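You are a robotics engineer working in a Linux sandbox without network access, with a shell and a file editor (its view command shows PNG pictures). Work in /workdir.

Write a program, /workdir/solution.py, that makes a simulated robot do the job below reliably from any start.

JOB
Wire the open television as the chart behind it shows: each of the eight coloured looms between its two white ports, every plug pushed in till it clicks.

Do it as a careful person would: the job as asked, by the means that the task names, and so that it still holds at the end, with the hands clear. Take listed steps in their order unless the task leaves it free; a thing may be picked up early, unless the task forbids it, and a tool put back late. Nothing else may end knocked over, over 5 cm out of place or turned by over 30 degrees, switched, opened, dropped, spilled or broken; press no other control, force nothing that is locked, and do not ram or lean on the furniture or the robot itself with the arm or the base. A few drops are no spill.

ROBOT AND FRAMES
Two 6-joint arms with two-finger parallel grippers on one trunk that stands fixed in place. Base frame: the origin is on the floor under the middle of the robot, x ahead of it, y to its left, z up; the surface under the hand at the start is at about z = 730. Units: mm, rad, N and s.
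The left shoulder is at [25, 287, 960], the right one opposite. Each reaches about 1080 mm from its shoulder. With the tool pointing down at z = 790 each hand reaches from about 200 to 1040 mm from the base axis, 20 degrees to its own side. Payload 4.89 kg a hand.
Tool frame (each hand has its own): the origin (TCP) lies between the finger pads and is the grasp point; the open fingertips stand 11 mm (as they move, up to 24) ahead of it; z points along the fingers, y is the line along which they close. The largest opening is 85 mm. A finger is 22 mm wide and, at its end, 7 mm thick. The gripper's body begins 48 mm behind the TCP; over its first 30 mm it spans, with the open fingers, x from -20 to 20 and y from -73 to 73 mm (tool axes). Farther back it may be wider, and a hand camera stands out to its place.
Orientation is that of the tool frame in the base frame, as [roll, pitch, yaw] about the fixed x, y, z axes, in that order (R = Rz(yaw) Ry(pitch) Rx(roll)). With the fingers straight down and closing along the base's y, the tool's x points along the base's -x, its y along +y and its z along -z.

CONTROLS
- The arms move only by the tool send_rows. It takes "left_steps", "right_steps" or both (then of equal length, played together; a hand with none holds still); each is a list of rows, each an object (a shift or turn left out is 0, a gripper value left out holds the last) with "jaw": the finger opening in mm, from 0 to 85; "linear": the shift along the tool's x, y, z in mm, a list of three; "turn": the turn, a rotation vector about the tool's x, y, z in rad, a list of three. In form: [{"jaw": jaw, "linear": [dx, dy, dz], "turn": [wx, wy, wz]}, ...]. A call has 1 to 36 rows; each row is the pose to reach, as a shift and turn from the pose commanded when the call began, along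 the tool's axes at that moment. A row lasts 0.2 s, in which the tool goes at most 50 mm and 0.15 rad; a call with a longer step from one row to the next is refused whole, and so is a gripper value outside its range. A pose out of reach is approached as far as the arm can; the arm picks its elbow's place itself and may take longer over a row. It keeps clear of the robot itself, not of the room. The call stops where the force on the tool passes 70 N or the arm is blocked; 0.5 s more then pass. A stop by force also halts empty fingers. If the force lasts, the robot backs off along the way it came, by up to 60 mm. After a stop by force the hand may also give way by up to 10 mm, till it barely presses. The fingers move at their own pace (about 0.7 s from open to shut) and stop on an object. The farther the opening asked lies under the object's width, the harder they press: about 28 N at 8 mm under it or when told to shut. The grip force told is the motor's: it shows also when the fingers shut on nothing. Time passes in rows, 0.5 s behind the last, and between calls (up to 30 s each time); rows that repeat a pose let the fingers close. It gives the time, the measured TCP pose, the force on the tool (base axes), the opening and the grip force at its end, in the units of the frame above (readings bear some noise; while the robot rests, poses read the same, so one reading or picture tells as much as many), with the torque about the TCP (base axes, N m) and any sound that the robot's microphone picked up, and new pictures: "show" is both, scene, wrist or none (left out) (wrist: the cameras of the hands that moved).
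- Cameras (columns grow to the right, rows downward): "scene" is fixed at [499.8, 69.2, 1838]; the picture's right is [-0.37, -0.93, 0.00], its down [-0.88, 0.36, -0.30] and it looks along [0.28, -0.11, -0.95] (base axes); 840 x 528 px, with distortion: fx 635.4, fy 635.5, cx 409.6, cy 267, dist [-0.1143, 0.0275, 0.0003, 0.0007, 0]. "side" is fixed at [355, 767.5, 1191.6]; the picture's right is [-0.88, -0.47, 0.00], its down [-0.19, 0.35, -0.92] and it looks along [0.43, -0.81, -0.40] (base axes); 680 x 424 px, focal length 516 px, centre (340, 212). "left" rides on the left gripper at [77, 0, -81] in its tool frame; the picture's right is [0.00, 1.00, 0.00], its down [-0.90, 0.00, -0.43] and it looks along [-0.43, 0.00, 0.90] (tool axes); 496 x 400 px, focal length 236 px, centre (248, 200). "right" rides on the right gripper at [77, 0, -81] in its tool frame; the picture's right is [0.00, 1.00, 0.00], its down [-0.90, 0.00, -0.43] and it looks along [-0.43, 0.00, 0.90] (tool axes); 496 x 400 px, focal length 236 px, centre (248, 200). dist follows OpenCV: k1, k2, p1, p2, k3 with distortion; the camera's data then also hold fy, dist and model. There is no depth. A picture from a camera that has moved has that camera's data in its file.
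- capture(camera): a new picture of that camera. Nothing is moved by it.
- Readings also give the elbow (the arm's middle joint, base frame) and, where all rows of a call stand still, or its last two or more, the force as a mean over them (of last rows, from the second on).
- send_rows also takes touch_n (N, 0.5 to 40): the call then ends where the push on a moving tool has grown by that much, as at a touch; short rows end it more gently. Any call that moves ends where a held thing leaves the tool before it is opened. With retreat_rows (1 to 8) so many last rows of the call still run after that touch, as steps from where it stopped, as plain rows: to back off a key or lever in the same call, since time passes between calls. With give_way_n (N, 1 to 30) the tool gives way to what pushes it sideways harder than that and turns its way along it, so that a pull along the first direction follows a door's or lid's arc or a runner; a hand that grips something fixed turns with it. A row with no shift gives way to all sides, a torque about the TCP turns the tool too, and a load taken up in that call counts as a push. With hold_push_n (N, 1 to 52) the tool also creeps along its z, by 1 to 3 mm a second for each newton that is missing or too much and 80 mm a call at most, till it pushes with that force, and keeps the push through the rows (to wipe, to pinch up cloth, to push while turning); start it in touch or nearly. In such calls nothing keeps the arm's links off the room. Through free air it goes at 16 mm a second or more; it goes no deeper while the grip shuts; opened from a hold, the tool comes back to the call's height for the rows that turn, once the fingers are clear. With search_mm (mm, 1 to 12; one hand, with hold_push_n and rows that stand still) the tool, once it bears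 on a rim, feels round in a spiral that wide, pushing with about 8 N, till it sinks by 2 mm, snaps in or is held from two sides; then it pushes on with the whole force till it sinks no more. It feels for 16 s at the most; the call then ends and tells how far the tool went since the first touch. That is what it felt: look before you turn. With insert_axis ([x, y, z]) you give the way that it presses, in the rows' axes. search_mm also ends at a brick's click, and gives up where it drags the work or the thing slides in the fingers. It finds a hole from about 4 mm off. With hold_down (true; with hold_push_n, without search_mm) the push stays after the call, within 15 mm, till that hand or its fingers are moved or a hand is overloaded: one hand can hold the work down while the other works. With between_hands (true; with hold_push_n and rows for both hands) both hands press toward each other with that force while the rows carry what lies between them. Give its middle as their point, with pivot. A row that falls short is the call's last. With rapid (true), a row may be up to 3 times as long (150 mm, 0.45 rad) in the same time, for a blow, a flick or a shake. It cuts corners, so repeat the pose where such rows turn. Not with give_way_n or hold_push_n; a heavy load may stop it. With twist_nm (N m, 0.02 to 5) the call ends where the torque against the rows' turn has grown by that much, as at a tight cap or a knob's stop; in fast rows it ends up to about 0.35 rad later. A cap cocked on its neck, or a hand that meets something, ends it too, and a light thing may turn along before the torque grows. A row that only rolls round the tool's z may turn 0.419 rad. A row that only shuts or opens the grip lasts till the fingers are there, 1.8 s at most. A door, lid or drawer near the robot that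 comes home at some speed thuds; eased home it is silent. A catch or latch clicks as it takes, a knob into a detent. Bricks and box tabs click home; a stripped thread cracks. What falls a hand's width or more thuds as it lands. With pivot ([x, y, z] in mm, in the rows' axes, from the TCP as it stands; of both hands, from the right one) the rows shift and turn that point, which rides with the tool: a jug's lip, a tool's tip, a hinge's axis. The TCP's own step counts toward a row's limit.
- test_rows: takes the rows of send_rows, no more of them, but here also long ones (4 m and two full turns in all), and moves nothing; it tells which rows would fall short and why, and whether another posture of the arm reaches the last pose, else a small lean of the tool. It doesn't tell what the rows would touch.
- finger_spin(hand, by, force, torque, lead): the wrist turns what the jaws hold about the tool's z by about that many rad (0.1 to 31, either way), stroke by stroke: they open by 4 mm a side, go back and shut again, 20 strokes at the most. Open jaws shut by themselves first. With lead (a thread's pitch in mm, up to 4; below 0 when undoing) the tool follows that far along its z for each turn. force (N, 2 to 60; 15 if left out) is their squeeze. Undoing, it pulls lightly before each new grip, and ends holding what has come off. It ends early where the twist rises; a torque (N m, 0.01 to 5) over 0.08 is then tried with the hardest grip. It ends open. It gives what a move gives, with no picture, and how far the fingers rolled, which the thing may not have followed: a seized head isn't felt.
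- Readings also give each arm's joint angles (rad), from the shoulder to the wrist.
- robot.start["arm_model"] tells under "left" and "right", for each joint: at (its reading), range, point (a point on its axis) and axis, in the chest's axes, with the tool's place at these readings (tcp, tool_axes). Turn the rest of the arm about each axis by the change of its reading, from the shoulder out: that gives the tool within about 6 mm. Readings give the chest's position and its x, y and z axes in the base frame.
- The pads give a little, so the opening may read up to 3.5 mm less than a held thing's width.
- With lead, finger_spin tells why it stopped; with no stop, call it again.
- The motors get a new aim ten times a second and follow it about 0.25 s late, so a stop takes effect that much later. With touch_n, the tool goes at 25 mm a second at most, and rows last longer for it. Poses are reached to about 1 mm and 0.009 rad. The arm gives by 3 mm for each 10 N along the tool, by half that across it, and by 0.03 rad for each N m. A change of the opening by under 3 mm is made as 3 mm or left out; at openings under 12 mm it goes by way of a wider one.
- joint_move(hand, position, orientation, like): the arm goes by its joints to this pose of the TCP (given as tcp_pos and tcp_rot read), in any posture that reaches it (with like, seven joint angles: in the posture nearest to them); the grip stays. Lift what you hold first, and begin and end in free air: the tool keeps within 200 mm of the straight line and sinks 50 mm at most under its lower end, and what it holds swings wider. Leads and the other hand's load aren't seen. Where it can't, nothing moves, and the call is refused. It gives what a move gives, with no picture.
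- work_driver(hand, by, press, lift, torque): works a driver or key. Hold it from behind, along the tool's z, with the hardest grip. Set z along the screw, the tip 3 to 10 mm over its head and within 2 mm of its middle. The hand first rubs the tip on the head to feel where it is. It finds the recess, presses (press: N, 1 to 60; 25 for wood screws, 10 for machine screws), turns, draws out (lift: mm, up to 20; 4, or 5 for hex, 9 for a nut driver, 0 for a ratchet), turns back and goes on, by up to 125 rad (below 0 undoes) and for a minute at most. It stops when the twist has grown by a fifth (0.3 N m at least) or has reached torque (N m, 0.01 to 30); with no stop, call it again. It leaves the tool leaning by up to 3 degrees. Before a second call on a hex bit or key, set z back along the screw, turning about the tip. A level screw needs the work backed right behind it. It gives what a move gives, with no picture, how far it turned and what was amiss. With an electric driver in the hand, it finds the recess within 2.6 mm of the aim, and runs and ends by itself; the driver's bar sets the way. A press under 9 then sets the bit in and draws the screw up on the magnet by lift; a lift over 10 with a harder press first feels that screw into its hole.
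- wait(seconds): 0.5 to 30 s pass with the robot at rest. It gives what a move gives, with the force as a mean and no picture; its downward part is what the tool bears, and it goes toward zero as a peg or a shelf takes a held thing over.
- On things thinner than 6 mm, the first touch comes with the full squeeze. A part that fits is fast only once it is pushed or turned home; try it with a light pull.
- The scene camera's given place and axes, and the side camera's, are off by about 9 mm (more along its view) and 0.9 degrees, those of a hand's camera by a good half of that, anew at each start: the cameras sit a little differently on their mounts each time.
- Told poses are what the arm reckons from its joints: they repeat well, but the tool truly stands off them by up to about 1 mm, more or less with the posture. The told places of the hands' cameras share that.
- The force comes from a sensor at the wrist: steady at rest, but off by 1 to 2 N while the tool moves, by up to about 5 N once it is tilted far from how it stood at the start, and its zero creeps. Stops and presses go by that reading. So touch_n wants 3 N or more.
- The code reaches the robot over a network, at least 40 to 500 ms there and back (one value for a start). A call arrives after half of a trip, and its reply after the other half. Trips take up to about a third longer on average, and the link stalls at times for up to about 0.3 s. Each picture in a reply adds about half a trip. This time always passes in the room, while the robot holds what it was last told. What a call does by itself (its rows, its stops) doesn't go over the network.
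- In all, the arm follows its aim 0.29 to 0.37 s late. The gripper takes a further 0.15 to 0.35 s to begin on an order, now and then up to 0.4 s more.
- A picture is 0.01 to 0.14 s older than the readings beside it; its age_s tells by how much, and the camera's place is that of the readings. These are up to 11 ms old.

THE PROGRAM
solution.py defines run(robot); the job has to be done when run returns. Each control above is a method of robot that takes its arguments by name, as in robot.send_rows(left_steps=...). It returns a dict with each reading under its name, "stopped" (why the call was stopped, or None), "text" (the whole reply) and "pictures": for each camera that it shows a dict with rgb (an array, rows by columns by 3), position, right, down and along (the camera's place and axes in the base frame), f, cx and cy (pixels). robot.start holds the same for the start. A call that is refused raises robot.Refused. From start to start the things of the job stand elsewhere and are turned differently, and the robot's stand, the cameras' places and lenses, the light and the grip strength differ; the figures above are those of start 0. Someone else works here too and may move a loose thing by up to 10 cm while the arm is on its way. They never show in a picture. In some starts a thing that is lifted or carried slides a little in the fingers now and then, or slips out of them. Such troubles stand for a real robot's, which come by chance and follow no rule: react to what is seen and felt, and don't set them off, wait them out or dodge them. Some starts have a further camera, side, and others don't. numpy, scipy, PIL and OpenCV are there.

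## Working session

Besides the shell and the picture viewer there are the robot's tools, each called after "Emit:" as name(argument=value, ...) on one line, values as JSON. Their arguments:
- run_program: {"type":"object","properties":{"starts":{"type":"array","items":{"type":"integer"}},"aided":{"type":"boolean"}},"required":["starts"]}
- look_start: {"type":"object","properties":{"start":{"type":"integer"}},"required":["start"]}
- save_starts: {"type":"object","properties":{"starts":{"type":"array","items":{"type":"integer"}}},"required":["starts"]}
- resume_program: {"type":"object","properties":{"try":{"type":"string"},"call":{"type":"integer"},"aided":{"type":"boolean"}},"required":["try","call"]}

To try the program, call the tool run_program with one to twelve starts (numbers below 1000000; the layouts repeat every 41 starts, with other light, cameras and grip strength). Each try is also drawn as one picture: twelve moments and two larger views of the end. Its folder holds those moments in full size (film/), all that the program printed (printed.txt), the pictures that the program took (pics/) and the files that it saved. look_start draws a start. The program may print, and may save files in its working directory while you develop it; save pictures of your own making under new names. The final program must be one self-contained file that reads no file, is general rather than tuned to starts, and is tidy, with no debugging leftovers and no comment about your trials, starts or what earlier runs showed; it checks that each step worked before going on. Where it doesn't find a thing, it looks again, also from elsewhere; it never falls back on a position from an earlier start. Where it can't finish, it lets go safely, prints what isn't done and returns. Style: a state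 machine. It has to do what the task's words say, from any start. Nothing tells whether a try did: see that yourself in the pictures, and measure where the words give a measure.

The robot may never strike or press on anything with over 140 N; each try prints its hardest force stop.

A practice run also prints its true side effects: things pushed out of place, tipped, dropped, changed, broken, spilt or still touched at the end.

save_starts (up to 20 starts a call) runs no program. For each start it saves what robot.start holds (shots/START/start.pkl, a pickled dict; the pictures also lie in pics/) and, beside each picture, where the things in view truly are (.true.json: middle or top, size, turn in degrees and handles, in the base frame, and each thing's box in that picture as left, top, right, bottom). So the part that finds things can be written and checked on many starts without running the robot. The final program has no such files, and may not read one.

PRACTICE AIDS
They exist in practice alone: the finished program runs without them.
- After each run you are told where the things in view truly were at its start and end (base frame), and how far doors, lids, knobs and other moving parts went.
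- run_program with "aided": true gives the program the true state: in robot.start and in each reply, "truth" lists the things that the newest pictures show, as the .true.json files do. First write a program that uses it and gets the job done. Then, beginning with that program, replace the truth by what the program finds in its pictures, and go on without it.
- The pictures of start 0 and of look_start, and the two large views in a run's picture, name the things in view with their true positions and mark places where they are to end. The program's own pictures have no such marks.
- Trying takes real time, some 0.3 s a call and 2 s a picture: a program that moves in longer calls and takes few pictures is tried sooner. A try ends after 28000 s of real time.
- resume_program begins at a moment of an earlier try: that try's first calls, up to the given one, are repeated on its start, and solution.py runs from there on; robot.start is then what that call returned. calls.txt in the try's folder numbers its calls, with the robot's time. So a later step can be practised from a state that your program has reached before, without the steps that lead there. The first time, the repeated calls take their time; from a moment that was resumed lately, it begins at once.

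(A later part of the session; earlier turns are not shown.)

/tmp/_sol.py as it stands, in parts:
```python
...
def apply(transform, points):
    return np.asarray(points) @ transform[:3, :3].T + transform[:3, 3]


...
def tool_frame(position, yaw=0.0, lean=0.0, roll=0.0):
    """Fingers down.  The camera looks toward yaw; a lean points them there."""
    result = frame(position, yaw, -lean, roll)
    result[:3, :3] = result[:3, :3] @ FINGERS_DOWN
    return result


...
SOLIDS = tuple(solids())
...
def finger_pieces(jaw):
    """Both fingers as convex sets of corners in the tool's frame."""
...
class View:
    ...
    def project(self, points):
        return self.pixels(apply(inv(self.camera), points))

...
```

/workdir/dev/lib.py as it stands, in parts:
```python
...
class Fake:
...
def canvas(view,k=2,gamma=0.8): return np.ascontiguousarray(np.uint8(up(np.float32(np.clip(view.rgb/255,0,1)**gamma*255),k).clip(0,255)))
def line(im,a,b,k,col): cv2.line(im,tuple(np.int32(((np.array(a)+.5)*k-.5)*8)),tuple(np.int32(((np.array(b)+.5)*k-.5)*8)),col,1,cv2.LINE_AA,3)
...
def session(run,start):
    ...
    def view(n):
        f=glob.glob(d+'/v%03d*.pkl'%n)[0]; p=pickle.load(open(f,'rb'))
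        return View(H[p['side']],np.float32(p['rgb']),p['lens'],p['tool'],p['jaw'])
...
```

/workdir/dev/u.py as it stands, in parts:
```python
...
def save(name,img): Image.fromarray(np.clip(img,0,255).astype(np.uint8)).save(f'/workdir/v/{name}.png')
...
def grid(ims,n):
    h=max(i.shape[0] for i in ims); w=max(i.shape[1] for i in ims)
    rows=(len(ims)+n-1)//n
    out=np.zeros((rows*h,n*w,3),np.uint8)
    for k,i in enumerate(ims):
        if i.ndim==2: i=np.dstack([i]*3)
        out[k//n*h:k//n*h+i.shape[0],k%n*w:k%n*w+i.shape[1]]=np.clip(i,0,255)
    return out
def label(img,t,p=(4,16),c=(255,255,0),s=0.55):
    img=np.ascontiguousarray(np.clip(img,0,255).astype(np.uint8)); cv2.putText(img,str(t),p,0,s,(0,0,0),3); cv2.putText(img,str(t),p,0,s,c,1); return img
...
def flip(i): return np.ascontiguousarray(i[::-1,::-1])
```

```bash
cd /workdir/dev; cat sub.py; cat ev.py; cat lg.sh; cat vs.py; cat replan.py; cat lib.py; ls ../runs | tail -30
```

```text
def sub(f,a,b):
    f='/workdir/dev/parts/'+f
    s=open(f).read(); assert s.count(a)==1,(f,a,s.count(a)); open(f,'w').write(s.replace(a,b))
def between(f,a,b,new):
    f='/workdir/dev/parts/'+f
    s=open(f).read(); i=s.index(a); j=s.index(b,i) if b else len(s); open(f,'w').write(s[:i]+new+s[j:])
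# ev.py run pattern [nlines] : for each '!!' event matching, show the plan and the last lines before it
import re,sys,glob
run=int(sys.argv[1]); pat=sys.argv[2]; n=int(sys.argv[3]) if len(sys.argv)>3 else 3
for d in sorted(glob.glob(f'/workdir/runs/{run:03d}_*')):
    if len(sys.argv)>4 and d.split('start')[1] not in sys.argv[4:]: continue
    L=[re.sub(r'\s+',' ',l.strip()).replace('[ ','[').replace(' ]',']').replace('the force on the tool changed by as much as was as','TOUCH') for l in open(d+'/log.txt')]
    for i,l in enumerate(L):
        if '!!' in l and re.search(pat,l):
            pl=[x for x in L[:i] if '] plan' in x][-1]; v=[x for x in L[:i] if '] view' in x][-1].split()[3]
            ms=[x for x in L[:i] if '] measured' in x][-1:]
            print('#',d.split('start')[1],l.split('!! ')[1],'v'+v,pl.split('] plan ')[1], 'M'+re.sub(r"[(')]|.*\]\[",'',ms[0].split('measured')[1].split("'TRUE")[0]) if ms and ' plug ' in pl else '')
            for x in [x for x in L[:i] if re.search(r'\] [lr] \d',x)][-n:] if n else []: print('    ',x.split('] ',1)[1][:130])
#!/bin/bash
# lg.sh run start a b
awk -F'[][ ]' -v a=$3 -v b=$4 '$2>=a && $2<=b' /workdir/runs/$(printf %03d $1)_start$2/log.txt | sed -e 's/  */ /g' -e 's/\[ /[/g' -e 's/ \]/]/g' | cut -c1-${5:-200}
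# vs.py run start n1 n2 ... : contact sheet of views (flipped upright)
import sys,glob,pickle
sys.path.insert(0,'/workdir/dev')
from u import *
run,st=int(sys.argv[1]),sys.argv[2]; ims=[]
for a in sys.argv[3:]:
    if ':' in a: st,a=a.split(':')
    f=glob.glob(f'/workdir/runs/{run:03d}_start{st}/v{int(a):03d}*.pkl')[0]; p=pickle.load(open(f,'rb'))
    ims.append(label(flip(np.uint8((p['rgb']/255)**.75*255)),st+' '+f.split('/')[-1][:-4]))
save('vs',grid(ims,3 if len(ims)>4 else 2))
# replan.py run start snapshot-call : offline plan from a snapshot
from lib import *
import zlib
def snap(run,st,call):
    f=glob.glob(f'/workdir/runs/{run:03d}_start{st}/s{call:04d}_*.pk')[-1]
    d=pickle.loads(zlib.decompress(open(f,'rb').read())); w=Wiring.__new__(Wiring); w.hands=[]
    for v in d['hands']:
        h=Hand.__new__(Hand); vars(h).update(v); w.hands.append(h)
    w.hand=w.hands[d['hand']]; L=w.layout=Layout(); L.labels=d['labels'].astype(int)
    L.seated={LOOMS[i].ports[j] for i,j in d['seated']}; L.plugs=[Plug(LOOMS[i],f,s) for i,f,s in d['plugs']]
    w.plan_made=None; vars(w).update(d['plain']); w.failures=[Grip(None,LOOMS[i],None,p,t,0,0) for i,p,t in d.get('failures',[])]
    for k,v in d['counters'].items(): setattr(w,k,Counter({LOOMS[i]:n for i,n in v.items()}))
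    L.trace_cords(); return w
def pose(T): return f'{T[:3,3].round(1)}{rpy(T).round(0)}'
def desc(p):
    if p is None: return None
    g=p.grip; c=g.hand.coordinates(g.tool); e=p.legs[-1].frames if p.legs else [g.piece]*2
    return f"{g.loom.name} {g.hand.side[0]} {'plug' if g.plug else 'cord'} {pose(g.piece)} tool{np.degrees(c[3:]).round()} jaw{g.jaw:.0f} b{bite(g.plug,g.tool) if g.plug else 0:.2f} gc{g.cost:.1f} -> {p.port.name if p.port else e[-1][:2,3].round()} lay{np.degrees(yaw_of(e[1])):.0f} c{p.cost:.1f}"
if __name__=='__main__':
    w=snap(*map(int,sys.argv[1:4])); save('vs',showmap(w.layout,2))
    for l in w.ranking():
        t=time.time(); print(desc(w.plan_for(l,w.hands)),'%.1fs'%(time.time()-t))
import glob,sys,time
from u import *
src=''.join(open(f).read() for f in sorted(glob.glob('/workdir/dev/parts/p*.py')))
open('/tmp/_sol.py','w').write(src)
exec(compile(src,'/tmp/_sol.py','exec'))
np.set_printoptions(suppress=True,precision=3,linewidth=170)
class Fake:
    def __init__(s,n): s.start=load(n)
def oldview(hand,run,n):
    c=pk(run,n); r=c['rot']
    return View(hand,np.float32(c['rgb']),(c['f'],c['cx'],c['cy']),frame(c['tcp'],r[2],r[1],r[0]),c['jaw'])
def canvas(view,k=2,gamma=0.8): return np.ascontiguousarray(np.uint8(up(np.float32(np.clip(view.rgb/255,0,1)**gamma*255),k).clip(0,255)))
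def line(im,a,b,k,col): cv2.line(im,tuple(np.int32(((np.array(a)+.5)*k-.5)*8)),tuple(np.int32(((np.array(b)+.5)*k-.5)*8)),col,1,cv2.LINE_AA,3)
def wire(im,view,C,k,col=(255,255,0)):
    P=view.project(C)
    if (apply(inv(view.camera),C)[:,2]<10).any(): return
    for i in range(8):
        for b in (1,2,4):
            if not i&b: line(im,P[i],P[i|b],k,col)
def dots(im,P,k,col,r=1):
    for p in P: cv2.circle(im,tuple(np.int32(((p+.5)*k-.5)*8)),r*8,col,-1,cv2.LINE_AA,3)
def outline(im,mask,k,col):
    cs,_=cv2.findContours(up(np.uint8(mask>0),k,cv2.INTER_NEAREST),cv2.RETR_LIST,cv2.CHAIN_APPROX_NONE); cv2.drawContours(im,cs,-1,col,1)
def session(run,start):
    d=glob.glob(f'/workdir/runs/{run:03d}_start{start}')[0]
    rb=Fake(start%41 if start%41<40 else 0); H={s:Hand(rb,s) for s in ('left','right')}
    b,c=pickle.load(open(d+'/cal.pkl','rb'))
    for h,(m,g) in zip(H.values(),c): h.base_to_tv=b; h.mount=m; h.gain=g; h.robot=rb
    def view(n):
        f=glob.glob(d+'/v%03d*.pkl'%n)[0]; p=pickle.load(open(f,'rb'))
        return View(H[p['side']],np.float32(p['rgb']),p['lens'],p['tool'],p['jaw'])
    if run==9:
        balance_white(H['left'],[view(n) for n in range(2,7)]); balance_white(H['right'],[view(n) for n in range(13,18)])
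    return H,view
PAL=np.array([(0,220,0),(150,0,255),(130,70,20),(255,255,0),(255,0,0),(255,140,0),(255,160,220),(0,80,255),(40,40,40)],np.uint8)
LM={l.name:l for l in LOOMS}
def crop(view,loom,plug,size=300,txt='',mm=26,held=False):
    c=view.project(plug[:3,3]); h=int(mm*view.lens[0]/apply(inv(view.camera),plug[:3,3])[2]); k=size/(2*h)
    M=np.c_[np.eye(2)*k,size/2-c*k]; im=cv2.warpAffine(np.uint8((view.rgb/255)**.8*255),M,(size,size),flags=cv2.INTER_CUBIC)
    e,vis=plug_edges(loom,apply(inv(plug),view.camera[:3,3]),True)
    for p in view.project(apply(plug,e.points[vis])): cv2.circle(im,tuple(np.int32((M@[*p,1])*8)),8,(255,255,255),-1,cv2.LINE_AA,3)
    im=flip(im)
    for i,t in enumerate(txt.split('\n')): im=label(im,t,(3,14+15*i),s=0.42)
    return im
def rpy(T): return np.degrees(Rotation.from_matrix(T[:3,:3]).as_euler('ZYX'))
def showmap(L,k=1,sl=np.s_[:,:]):
    im=np.zeros(L.labels.shape+(3,),np.uint8)+np.where(L.bare,70,30)[...,None].astype(np.uint8)
    im[L.labels==UNSEEN]//=2
    for i in range(8): im[L.labels==i]=PAL[i]
    im=np.ascontiguousarray(up(im,k,cv2.INTER_NEAREST))
    px=lambda P:((np.asarray(P)[...,:2]-L.points[0,0,:2])/CELL)[...,::-1]
    for l,c in L.cords.items():
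        q=px(c)
        for a,b in zip(q[::4],q[2::4]): line(im,a,b,k,(255,255,255))
    for l in LOOMS:
        for e in L.ends(l):
            w=l.width/2; q=px(apply(e,[(-12.5,-w,0),(5.5,-w,0),(16,0,0),(5.5,w,0),(-12.5,w,0),(-12.5,-w,0)]))
            for a,b in zip(q,q[1:]): line(im,a,b,k,(255,255,255))
    return flip(im)
003_start0
004_start0
005_start0
006_start0
007_start0
007_start41
007_start82
008_start0
009_start1
009_start13
009_start14
009_start29
009_start31
009_start5
010_start0
010_start1
011_start0
011_start1
011_start2
011_start3
012_start0
013_start13
013_start14
013_start23
013_start29
013_start4
013_start5
013_start6
013_start7
014_start29
```

```bash
cd /workdir/dev; python ev.py 013 'GRASP>SURVEY' 7 | cut -c1-220 | head -150
```

```text
# 13 130:GRASP>SURVEY(purple) v41 purple l cord [-68.9 -123.5 762.][116.7 0. 0.] tool[117. -0. 0.] jaw13 b0.00 gc0.5 -> [-39. -142.] lay117 c6.2 
     r 2 [-2.5 -193.9 839.9] [0.1 -10.7 0.1] F [0.3 -0.8 -0.4] jaw 20.8
     l 4 [-68.4 -123.8 824.5] [116.9 -0.3 0.3] F [-0.8 0.4 -0.1] jaw 13.2
     l 2 touch6 [-69.1 -123.5 794.1] [116.5 0.1 0.] F [0.1 -0.1 0.3] jaw 13.2
     l 2 touch4 [-69.2 -123.2 786.] [116.5 0.1 0.] F [-0.5 0.1 1.4] jaw 13.2 TOUCH
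     l 4 [-69.3 -123.2 786.1] [116.5 0.1 0.] F [-0.5 0.1 0.4] jaw 0.0
     l 4 [-69.1 -123.2 786.3] [116.5 0.1 0.] F [-0.4 0.2 2.6] jaw 12.0
     l 2 [-69.2 -123.2 830.2] [116.5 0.1 0.] F [0. 0.3 -0.7] jaw 12.0
# 14 74:GRASP>SURVEY(pink) v25 pink r plug [-19.4 -101.7 765.9][-111.8 0.7 0.] tool[68. 1. -0.] jaw24 b0.78 gc1.1 -> LIGHT lay-112 c1.1 M-111.8 0.7 -1.5], 1.75, 
     l 4 [25. 74.4 795.4] [89.8 -14.2 -0.7] F [0.8 0. -0.5] jaw 24.8
     l 2 [23.8 75. 840.3] [89.8 -14.2 -0.7] F [0.7 0.4 -0.2] jaw 24.8
     r 2 [-17.1 -93.6 825.3] [68.1 0.6 -0.1] F [-0.1 -0.1 0.3] jaw 24.0
     r 2 touch6 [-16. -93.8 794.7] [68.1 0.6 -0.1] F [-0.2 0.2 1.1] jaw 24.0
     r 2 touch4 [-16.5 -93.6 792.] [68.6 1. 0.2] F [-1.1 0.8 0.1] jaw 24.0 TOUCH
     r 4 [-16.6 -93.6 792.] [68.5 1. 0.1] F [-0.8 0.1 1.] jaw 24.0
     r 2 [-16.7 -93.4 837.4] [68.5 1. 0.1] F [-0.6 -0.1 0.] jaw 24.0
# 14 85:GRASP>SURVEY(pink) v28 pink r plug [-19.1 -101.5 765.][-111.8 0.3 0.] tool[68. 10. 0.] jaw24 b0.62 gc2.6 -> LIGHT lay-112 c2.6 M-111.8 0.3 -0.4], 1.68, 
     r 4 [-16.6 -93.6 792.] [68.5 1. 0.1] F [-0.8 0.1 1.] jaw 24.0
     r 2 [-16.7 -93.4 837.4] [68.5 1. 0.1] F [-0.6 -0.1 0.] jaw 24.0
     r 3 [-17.5 -95.8 826.3] [68. 10.1 -0.] F [-0.4 0.1 0.7] jaw 24.0
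     r 2 touch6 [-16.3 -95.9 796.9] [68. 10.1 -0.] F [0. -0.1 1.2] jaw 24.0
     r 2 touch4 [-16.4 -95.5 793.4] [68. 10.1 -0.] F [-0.7 0.3 1.] jaw 24.0 TOUCH
     r 4 [-16.4 -95.5 793.4] [68. 10.1 -0.] F [-0.6 -0. 1.2] jaw 24.0
     r 2 [-16.5 -95.8 838.7] [68. 10.1 -0.] F [-0.1 -0. 0.7] jaw 24.0
# 14 96:GRASP>SURVEY(pink) v31 pink r plug [-19. -101.6 765.5][-111.6 -2. 0.] tool[68. -12. 0.] jaw24 b0.49 gc4.1 -> LIGHT lay-112 c4.1 M-111.6 -2. 1.2], 1.81, 
     r 4 [-16.4 -95.5 793.4] [68. 10.1 -0.] F [-0.6 -0. 1.2] jaw 24.0
     r 2 [-16.5 -95.8 838.7] [68. 10.1 -0.] F [-0.1 -0. 0.7] jaw 24.0
     r 2 [-14.2 -88.5 827.1] [68.3 -11.7 0.1] F [-0.3 -0.7 0.4] jaw 24.4
     r 2 touch6 [-14. -89.9 796.6] [68.3 -11.7 0.1] F [-0.5 -0.3 0.6] jaw 24.4
     r 2 touch4 [-14. -89.2 794.7] [68.3 -11.7 0.1] F [-2.2 1.2 1.6] jaw 24.0 TOUCH
     r 4 [-14. -89.2 794.7] [68.3 -11.7 0.1] F [-1.2 0.3 0.6] jaw 24.0
     r 2 [-14.3 -89.5 840.2] [68.3 -11.7 -0.] F [-0.2 0.2 0.4] jaw 24.4
# 14 107:GRASP>SURVEY(pink) v34 pink r plug [-19.2 -101.6 765.2][-111.9 0.2 0.] tool[70. 19. -6.] jaw30 b0.43 gc5.1 -> LIGHT lay-112 c5.1 M-111.9 0.2 1.], 1.77, 
     r 4 [-14. -89.2 794.7] [68.3 -11.7 0.1] F [-1.2 0.3 0.6] jaw 24.0
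     r 2 [-14.3 -89.5 840.2] [68.3 -11.7 -0.] F [-0.2 0.2 0.4] jaw 24.4
     r 4 [-23.2 -95.5 827.5] [69.7 19.1 -5.9] F [-0.2 0.1 0.9] jaw 30.0
     r 2 touch6 [-21.3 -97.2 797.2] [70.2 19.1 -6.] F [-0.7 0.2 0.5] jaw 30.0
     r 2 touch4 [-20.2 -97.5 791.1] [70.2 19.2 -6.2] F [-0.7 -0.5 0.2] jaw 30.0 TOUCH
     r 4 [-20. -97.5 791.3] [70.2 19.2 -6.2] F [-0.4 -0.2 0.3] jaw 30.0
     r 2 [-23.7 -95.7 836.1] [70.2 19.2 -6.2] F [-0.9 -0.6 0.4] jaw 30.0
# 23 73:GRASP>SURVEY(pink) v25 pink r plug [-11.1 -97.8 764.6][-91.2 -1.4 0.] tool[-91. 1. 6.] jaw24 b0.54 gc2.1 -> POWER lay-91 c2.1 M-91.2 -1.4 1.3], 1.74, 
     l 4 [-84.3 40.4 794.6] [0.5 5.6 -0.5] F [-0.4 0. -0.2] jaw 24.8
     l 2 [-84.1 40.4 840.] [0.5 5.6 -0.5] F [-0. -0.4 -1.] jaw 24.8
     r 2 [-16.6 -88.5 825.] [-91. 1.4 5.7] F [-0.3 0.7 -0.4] jaw 24.5
     r 2 touch6 [-14.6 -89. 795.9] [-91. 1.4 5.7] F [-0.4 -0.3 0.3] jaw 24.5
     r 2 touch4 [-13.9 -87.9 794.1] [-91.1 1.4 5.8] F [-0.4 0.6 0.2] jaw 24.5 TOUCH
     r 4 [-13.9 -87.9 794.4] [-91. 1.4 5.8] F [-0.7 0.7 -0.4] jaw 24.5
     r 2 [-18.6 -88.2 839.2] [-91.1 1.4 5.8] F [0.1 -0.3 -0.7] jaw 24.5
# 23 182:GRASP>SURVEY(green) v50 green r plug [58.4 -54.4 765.2][17.4 0.2 0.] tool[17. -0. -6.] jaw26 b0.62 gc1.3 -> MAIN lay17 c1.3 M17.4 0.2 -2.], 1.74, 
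     r 4 [23.9 -33.8 788.7] [-0.5 -1.6 -0.1] F [-0.1 -0.3 0.6] jaw 20.7
     r 2 [23.5 -34.1 833.8] [-0.5 -1.6 -0.1] F [-0.1 -1.1 -0.4] jaw 20.7
     r 2 [48.9 -51.1 825.3] [17.4 -0.1 -6.] F [-0.4 0.1 0.] jaw 26.0
     r 2 touch6 [49.3 -54.4 796.1] [17.4 -0.1 -6.] F [-0.1 0. 0.2] jaw 26.0
     r 2 touch4 [49.1 -54. 795.1] [17.4 -0.2 -5.6] F [-1.2 -0.2 0.7] jaw 26.0 TOUCH
     r 4 [49.2 -54.3 795.1] [17.4 -0.2 -5.5] F [-0.5 -0.2 0.] jaw 26.0
     r 2 [47.9 -49.7 839.7] [17.4 -0.1 -5.5] F [-0.1 -0.5 -0.3] jaw 26.0
# 23 193:GRASP>SURVEY(green) v53 green r plug [58.9 -54.5 765.1][18. -0.3 0.] tool[18. -9. 0.] jaw26 b0.62 gc2.7 -> MAIN lay18 c2.7 M18. -0.3 -1.4], 1.81, 
     r 4 [49.2 -54.3 795.1] [17.4 -0.2 -5.5] F [-0.5 -0.2 0.] jaw 26.0
     r 2 [47.9 -49.7 839.7] [17.4 -0.1 -5.5] F [-0.1 -0.5 -0.3] jaw 26.0
     r 3 [53.1 -57. 826.2] [17.9 -9.3 -0.] F [-0.8 -0.3 0.5] jaw 25.2
     r 2 touch6 [52.6 -56.2 798.1] [17.8 -9.3 -0.1] F [-2.1 -0.4 5.2] jaw 25.2
     r 2 touch4 [52.6 -56.1 798.2] [17.8 -9.3 -0.1] F [-0.6 -0.2 1.8] jaw 25.2 TOUCH
     r 4 [52.6 -56.1 798.2] [17.8 -9.3 0.] F [0.3 -0.3 1.] jaw 25.2
     r 2 [52.5 -55.9 842.5] [17.8 -9.3 0.] F [-0. -0.3 -0.4] jaw 25.2
# 23 204:GRASP>SURVEY(green) v56 green r plug [59.5 -54.6 763.8][18.2 -0.3 -0.] tool[18. 0. -6.] jaw26 b0.47 gc5.9 -> MAIN lay18 c5.9 M18.2 -0.3 -0.5], 1.69, 
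     r 4 [52.6 -56.1 798.2] [17.8 -9.3 0.] F [0.3 -0.3 1.] jaw 25.2
     r 2 [52.5 -55.9 842.5] [17.8 -9.3 0.] F [-0. -0.3 -0.4] jaw 25.2
     r 2 [50.1 -51.3 826.2] [18.2 0.3 -6.] F [-0.9 -0.1 0.1] jaw 26.0
     r 2 touch6 [49.4 -53.9 795.2] [18.2 0.5 -5.5] F [-0.4 0. 0.7] jaw 26.0
     r 2 touch4 [50.3 -54.2 795.] [18.2 0.5 -5.5] F [-0.4 0. 0.5] jaw 26.0 TOUCH
     r 4 [50.2 -54.2 795.] [18.2 0.5 -5.5] F [-0.2 -0.3 0.5] jaw 26.0
     r 2 [48.3 -49.7 840.5] [18.2 0.5 -5.5] F [-0.2 -0.8 -0.8] jaw 26.0
# 23 643:GRASP>SURVEY(blue) v168 blue r plug [-131.6 -247.2 734.4][-178.9 1.5 0.] tool[1. 1. 20.] jaw29 b0.00 gc14.4 -> MAIN lay-66 c14.6 M-178.9 1.5 -1.1], 1.63, 
     r 4 [65.3 71.9 793.7] [89.8 -2.7 0.6] F [0.3 -0.3 0.2] jaw 24.8
     r 2 [65.8 71.9 838.6] [89.8 -2.7 0.6] F [0.1 0.1 -0.1] jaw 24.8
     r 3 [-121.9 -270.8 796.9] [0.9 1.3 20.2] F [-1. 0.2 1.1] jaw 28.7
     r 2 touch6 [-123.7 -258.2 768.1] [1. 1.4 20.2] F [-1. -0.5 1.1] jaw 28.7
     r 2 touch4 [-123.3 -258.1 761.4] [1.5 1.4 20.2] F [-1. -1.1 0.5] jaw 28.7 TOUCH
     r 4 [-123.3 -258.1 761.5] [1.5 1.4 20.2] F [-1.2 -1.2 0.5] jaw 28.7
     r 2 [-122.7 -274. 804.2] [1.3 1.4 20.2] F [-1.3 -0.8 1.5] jaw 28.7
# 23 657:GRASP>SURVEY(blue) v172 blue r plug [-131.6 -247.2 734.3][-178.7 1.4 0.] tool[-2. 11. 20.] jaw29 b0.00 gc15.8 -> MAIN lay-66 c16.0 M-178.7 1.4 -0.5], 1.64, 
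     r 2 [-122.7 -274. 804.2] [1.3 1.4 20.2] F [-1.3 -0.8 1.5] jaw 28.7
     r 3 [-126.1 -270.6 798.7] [-2. 10.4 20.1] F [-1.2 -0.7 0.9] jaw 29.2
     r 2 touch6 [-126.7 -260.4 770.2] [-2.1 10.9 20.5] F [-1. -1.6 1.1] jaw 29.2
     r 2 touch4 [-125.9 -258.1 761.5] [-2.1 10.5 20.6] F [-1.6 -1.4 1.2] jaw 28.7 TOUCH
     r 4 [-126.1 -258.4 763.4] [-2.1 10.4 20.6] F [-2.2 -0.7 5.9] jaw 0.0
     r 4 [-126.1 -258.4 763.6] [-2.1 10.5 20.6] F [-1.3 -0.1 1.] jaw 12.1
     r 2 [-125.8 -273.6 803.5] [-2.1 10.5 20.6] F [-0.2 -0.3 0.4] jaw 12.1
# 29 426:GRASP>SURVEY(red) v112 red r plug [-1.6 -57.3 765.8][-151.8 0.7 -0.] tool[-152. -1. -0.] jaw29 b0.78 gc1.4 -> MAIN lay-152 c1.4 M-151.8 0.7 0.8], 1.85, 
     r 4 [107.6 72. 794.8] [89.5 -3.3 0.3] F [-1.1 0.3 -0.2] jaw 30.0
     r 2 [107.6 72.1 839.] [89.5 -3.3 0.3] F [-0.8 0.6 -0.5] jaw 30.0
     r 2 [6. -52.8 824.6] [-152. -0.7 -0.1] F [-0.9 0.6 0.5] jaw 29.5
     r 2 touch6 [6.3 -53.6 796.4] [-152. -0.5 0.5] F [-1.8 1.5 3.1] jaw 29.3
     r 2 touch4 [6. -53.6 796.4] [-152. -0.6 0.6] F [-1.3 0.5 1.5] jaw 29.5 TOUCH
     r 4 [6.2 -53.5 796.4] [-152. -0.6 0.5] F [-0.7 0.3 0.3] jaw 29.5
     r 2 [6. -53.5 841.5] [-152. -0.6 0.5] F [-1. 0.9 0.2] jaw 29.5
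# 29 437:GRASP>SURVEY(red) v115 red r plug [-1.6 -57.1 765.6][-151.9 0.9 0.] tool[28. 1. 0.] jaw29 b0.78 gc2.5 -> MAIN lay-152 c2.5 M-151.9 0.9 0.2], 1.85, 
     r 4 [6.2 -53.5 796.4] [-152. -0.6 0.5] F [-0.7 0.3 0.3] jaw 29.5
     r 2 [6. -53.5 841.5] [-152. -0.6 0.5] F [-1. 0.9 0.2] jaw 29.5
     r 2 [6. -53.3 825.5] [27.7 1. 0.] F [-1.3 0.7 -0.1] jaw 28.3
     r 2 touch6 [5.1 -53.2 796.5] [28.2 0.9 -0.4] F [-1.5 0.6 4.1] jaw 28.8
     r 2 touch4 [5.1 -53.3 796.5] [28.2 0.9 -0.2] F [-1.3 0.6 1.9] jaw 28.3 TOUCH
     r 4 [5.1 -53.4 796.6] [28.2 1. -0.1] F [-1.3 0.4 1.2] jaw 28.3
     r 2 [4.9 -53.6 841.4] [28.2 1. -0.1] F [-1.4 0.7 -0.3] jaw 28.8
# 29 448:GRASP>SURVEY(red) v118 red r plug [-1.4 -57.4 765.5][-151.7 0.5 0.] tool[-152. 9. 0.] jaw29 b0.57 gc4.0 -> MAIN lay-152 c4.0 M-151.7 0.5 0.4], 1.82, 
     r 4 [5.1 -53.4 796.6] [28.2 1. -0.1] F [-1.3 0.4 1.2] jaw 28.3
     r 2 [4.9 -53.6 841.4] [28.2 1. -0.1] F [-1.4 0.7 -0.3] jaw 28.8
     r 2 [10.3 -51.3 826.6] [-151.8 9.1 0.] F [-1.1 0.3 -0.4] jaw 28.3
     r 2 touch6 [9. -51.3 796.5] [-151.9 9.1 0.1] F [-1.6 0.1 2.8] jaw 28.3
     r 2 touch4 [8.9 -51.1 796.3] [-152. 9.1 0.4] F [-1. 0.8 1.3] jaw 28.3 TOUCH
     r 4 [9. -51.3 796.6] [-151.8 9.3 -0.3] F [-0.7 0.1 1.3] jaw 28.8
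     r 2 [9. -51.4 841.4] [-151.8 9.2 -0.3] F [-1.2 0.4 -0.9] jaw 28.8
# 29 459:GRASP>SURVEY(red) v121 red r plug [-1.8 -57.1 766.][-151.6 -1. 0.] tool[28. -11. -0.] jaw29 b0.57 gc5.1 -> MAIN lay-152 c5.1 M-151.6 -1. 0.1], 1.86, 
     r 4 [9. -51.3 796.6] [-151.8 9.3 -0.3] F [-0.7 0.1 1.3] jaw 28.8
     r 2 [9. -51.4 841.4] [-151.8 9.2 -0.3] F [-1.2 0.4 -0.9] jaw 28.8
     r 2 [9.1 -51.3 827.] [28.2 -10.7 -0.] F [-1.2 0.1 -0.4] jaw 29.5
     r 2 touch6 [9.9 -51.3 796.6] [28.7 -10.8 -0.] F [-0.6 -0.1 0.6] jaw 29.5
     r 2 touch4 [9.9 -51.4 796.6] [28.7 -10.8 -0.] F [-1.1 0.1 0.4] jaw 29.5 TOUCH
     r 4 [10. -51.4 796.6] [28.7 -10.8 0.] F [-0.6 0. 0.4] jaw 29.5
     r 2 [9.7 -51.6 841.8] [28.7 -10.8 0.] F [-1. 0. -0.9] jaw 29.5
# 5 165:GRASP>SURVEY(purple) v47 purple r plug [5.3 -251. 735.5][-8.5 1. 0.] tool[-8. -11. 0.] jaw20 b0.37 gc1.8 -> MAIN lay-80 c3.2 M-8.5 1. 1.], 1.75, 
     r 4 [-3.3 -103.3 794.8] [0.2 -5.7 -0.4] F [0. -1.7 0.1] jaw 20.8
     r 2 [-3.4 -103.5 839.4] [0.2 -5.6 -0.4] F [1.1 -1.2 -0.5] jaw 20.8
     r 2 [0.3 -250. 799.3] [-8.5 -10.9 -0.1] F [0.5 -1.2 0.] jaw 19.2
     r 2 touch6 [0.1 -250.8 771.1] [-8.5 -10.9 -0.1] F [1.4 -2. 0.4] jaw 19.2
     r 2 touch4 [0.1 -251.4 764.9] [-8.4 -10.3 0.2] F [1.5 -3.5 -1.8] jaw 19.2 TOUCH
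     r 4 [0.2 -251.3 765.2] [-8.4 -10.3 0.1] F [1.1 -3.1 -1.6] jaw 19.2
     r 2 [-0. -250.9 810.3] [-8.4 -10.3 0.3] F [0.9 -1.3 -0.5] jaw 19.2
# 5 178:GRASP>SURVEY(purple) v51 purple r plug [6. -251.4 734.8][-8.3 -1.3 0.] tool[-8. 1. 0.] jaw20 b0.31 gc4.1 -> MAIN lay-80 c5.5 M-8.3 -1.3 -7.4], 1.8, 
     r 4 [0.2 -251.3 765.2] [-8.4 -10.3 0.1] F [1.1 -3.1 -1.6] jaw 19.2
     r 2 [-0. -250.9 810.3] [-8.4 -10.3 0.3] F [0.9 -1.3 -0.5] jaw 19.2
     r 2 [-3.3 -249.7 798.9] [-8.4 1.1 0.1] F [-0.3 -0.2 0.4] jaw 19.2
     r 2 touch6 [-2.9 -250.9 768.7] [-8.4 1.5 -0.1] F [-0.2 -3.4 2.5] jaw 19.2
     r 2 touch4 [-2.9 -251.3 764.7] [-8.4 1.5 -0.1] F [-0.6 -1.8 -0.1] jaw 19.2 TOUCH
     r 4 [-2.9 -251.3 765.] [-8.4 1.5 -0.1] F [-0.4 -1.7 0.2] jaw 19.2
     r 2 [-2.6 -250.9 809.9] [-8.4 1.5 -0.1] F [0.2 -0.8 0.1] jaw 19.2
# 6 77:GRASP>SURVEY(green) v26 green l plug [-72.3 104.6 766.5][78.4 4.1 0.] tool[78. -4. 0.] jaw20 b0.78 gc1.0 -> [-37. 105.] lay78 c6.1 M78.4 4.1 -0.6], 1.8, 
     l 2 [-11.4 -101.3 841.5] [0.9 2.9 1.1] F [-0.4 -0.6 0.2] jaw 20.8
     l 22 [-73.1 100.8 825.1] [63.7 -2.9 0.2] F [0.2 -0. 0.5] jaw 20.1
     l 3 [-73.4 97.9 825.8] [78.3 -4.5 -0.1] F [-0.6 0. 0.1] jaw 20.1
     l 2 touch6 [-74.1 97.4 796.1] [78.2 -4. -0.] F [-0.9 -0.7 0.1] jaw 20.1
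     l 2 touch4 [-73.7 97.6 794.] [78.3 -4. -0.1] F [0. 0.1 1.1] jaw 19.5 TOUCH
     l 4 [-73.7 97.6 794.] [78.3 -4. -0.1] F [0.2 0.3 0.4] jaw 19.5
     l 2 [-73.8 97.5 838.6] [78.3 -4. -0.1] F [-0.1 -0.2 -0.3] jaw 20.1
# 6 88:GRASP>SURVEY(green) v29 green l plug [-72. 104.4 765.2][78.5 -0.2 -0.] tool[-102. 10. 0.] jaw20 b0.62 gc2.3 -> SPK L lay78 c3.7 M78.5 -0.2 0.6], 1.74, 
     l 4 [-73.7 97.6 794.] [78.3 -4. -0.1] F [0.2 0.3 0.4] jaw 19.5
     l 2 [-73.8 97.5 838.6] [78.3 -4. -0.1] F [-0.1 -0.2 -0.3] jaw 20.1
     l 2 [-73.6 98.8 826.] [-101.2 9.5 -0.1] F [-1.2 0.1 1.] jaw 20.1
     l 2 touch6 [-73.3 97.7 796.3] [-101.8 9.5 -0.1] F [-0.4 0.3 1.1] jaw 20.1
     l 2 touch4 [-72.5 97.8 791.8] [-101.3 9.5 -0.1] F [-0.5 0.4 0.1] jaw 20.1 TOUCH
```

```bash
cd /workdir/dev; cat > foot.py <<'EOF'
# foot.py run start:view:x,y,z,yaw,lean,roll,jaw ... : overlay the finger model at a tool pose on a view
from lib import *
run=int(sys.argv[1]); ims=[]
for a in sys.argv[2:]:
    st,n,p=a.split(':'); H,view=session(run,int(st)); v=view(int(n)); p=[float(x) for x in p.split(',')]
    T=tool_frame(p[:3],*np.radians(p[3:6])); k=4
    im=canvas(v,k)
    for i,pc in enumerate(finger_pieces(p[6])):
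        if i%4==0:
            for ring,col in ((pc[:4],(255,255,0)),(pc[4:],(0,255,255))):
                q=v.project(apply(T,ring))
                for a_,b_ in ((0,1),(1,3),(3,2),(2,0)): line(im,q[a_],q[b_],k,col)
    for (x0,x1,y0,y1),foot,top in SOLIDS:
        q=v.project(np.array([(x0,y0,top),(x1,y0,top),(x1,y1,top),(x0,y1,top)]))
        if np.abs(q).max()<2000:
            for j in range(4): line(im,q[j],q[(j+1)%4],k,(255,0,255))
    c=np.int32(v.project(T[:3,3]+24*T[:3,2])*k); s=260
    im=cv2.copyMakeBorder(im,s,s,s,s,cv2.BORDER_CONSTANT)[c[1]:c[1]+2*s,c[0]:c[0]+2*s]
    ims.append(label(flip(np.ascontiguousarray(im)),a))
save('vs',grid(ims,3))
EOF
python foot.py 13 14:25:-16.5,-93.6,792,68.6,1,0,24 23:25:-13.9,-87.9,794.1,-91,1.4,5.8,24.5 23:50:49.1,-54,795.1,17.4,0,-5.6,26 29:112:6,-53.6,796.4,-152,-0.6,0.6,29.5 6:26:-73.7,97.6,794,78.3,-4,0,19.5 5:47:0.1,-251.4,764.9,-8.4,-10.3,0,19.2
```

```text
(no output)
```

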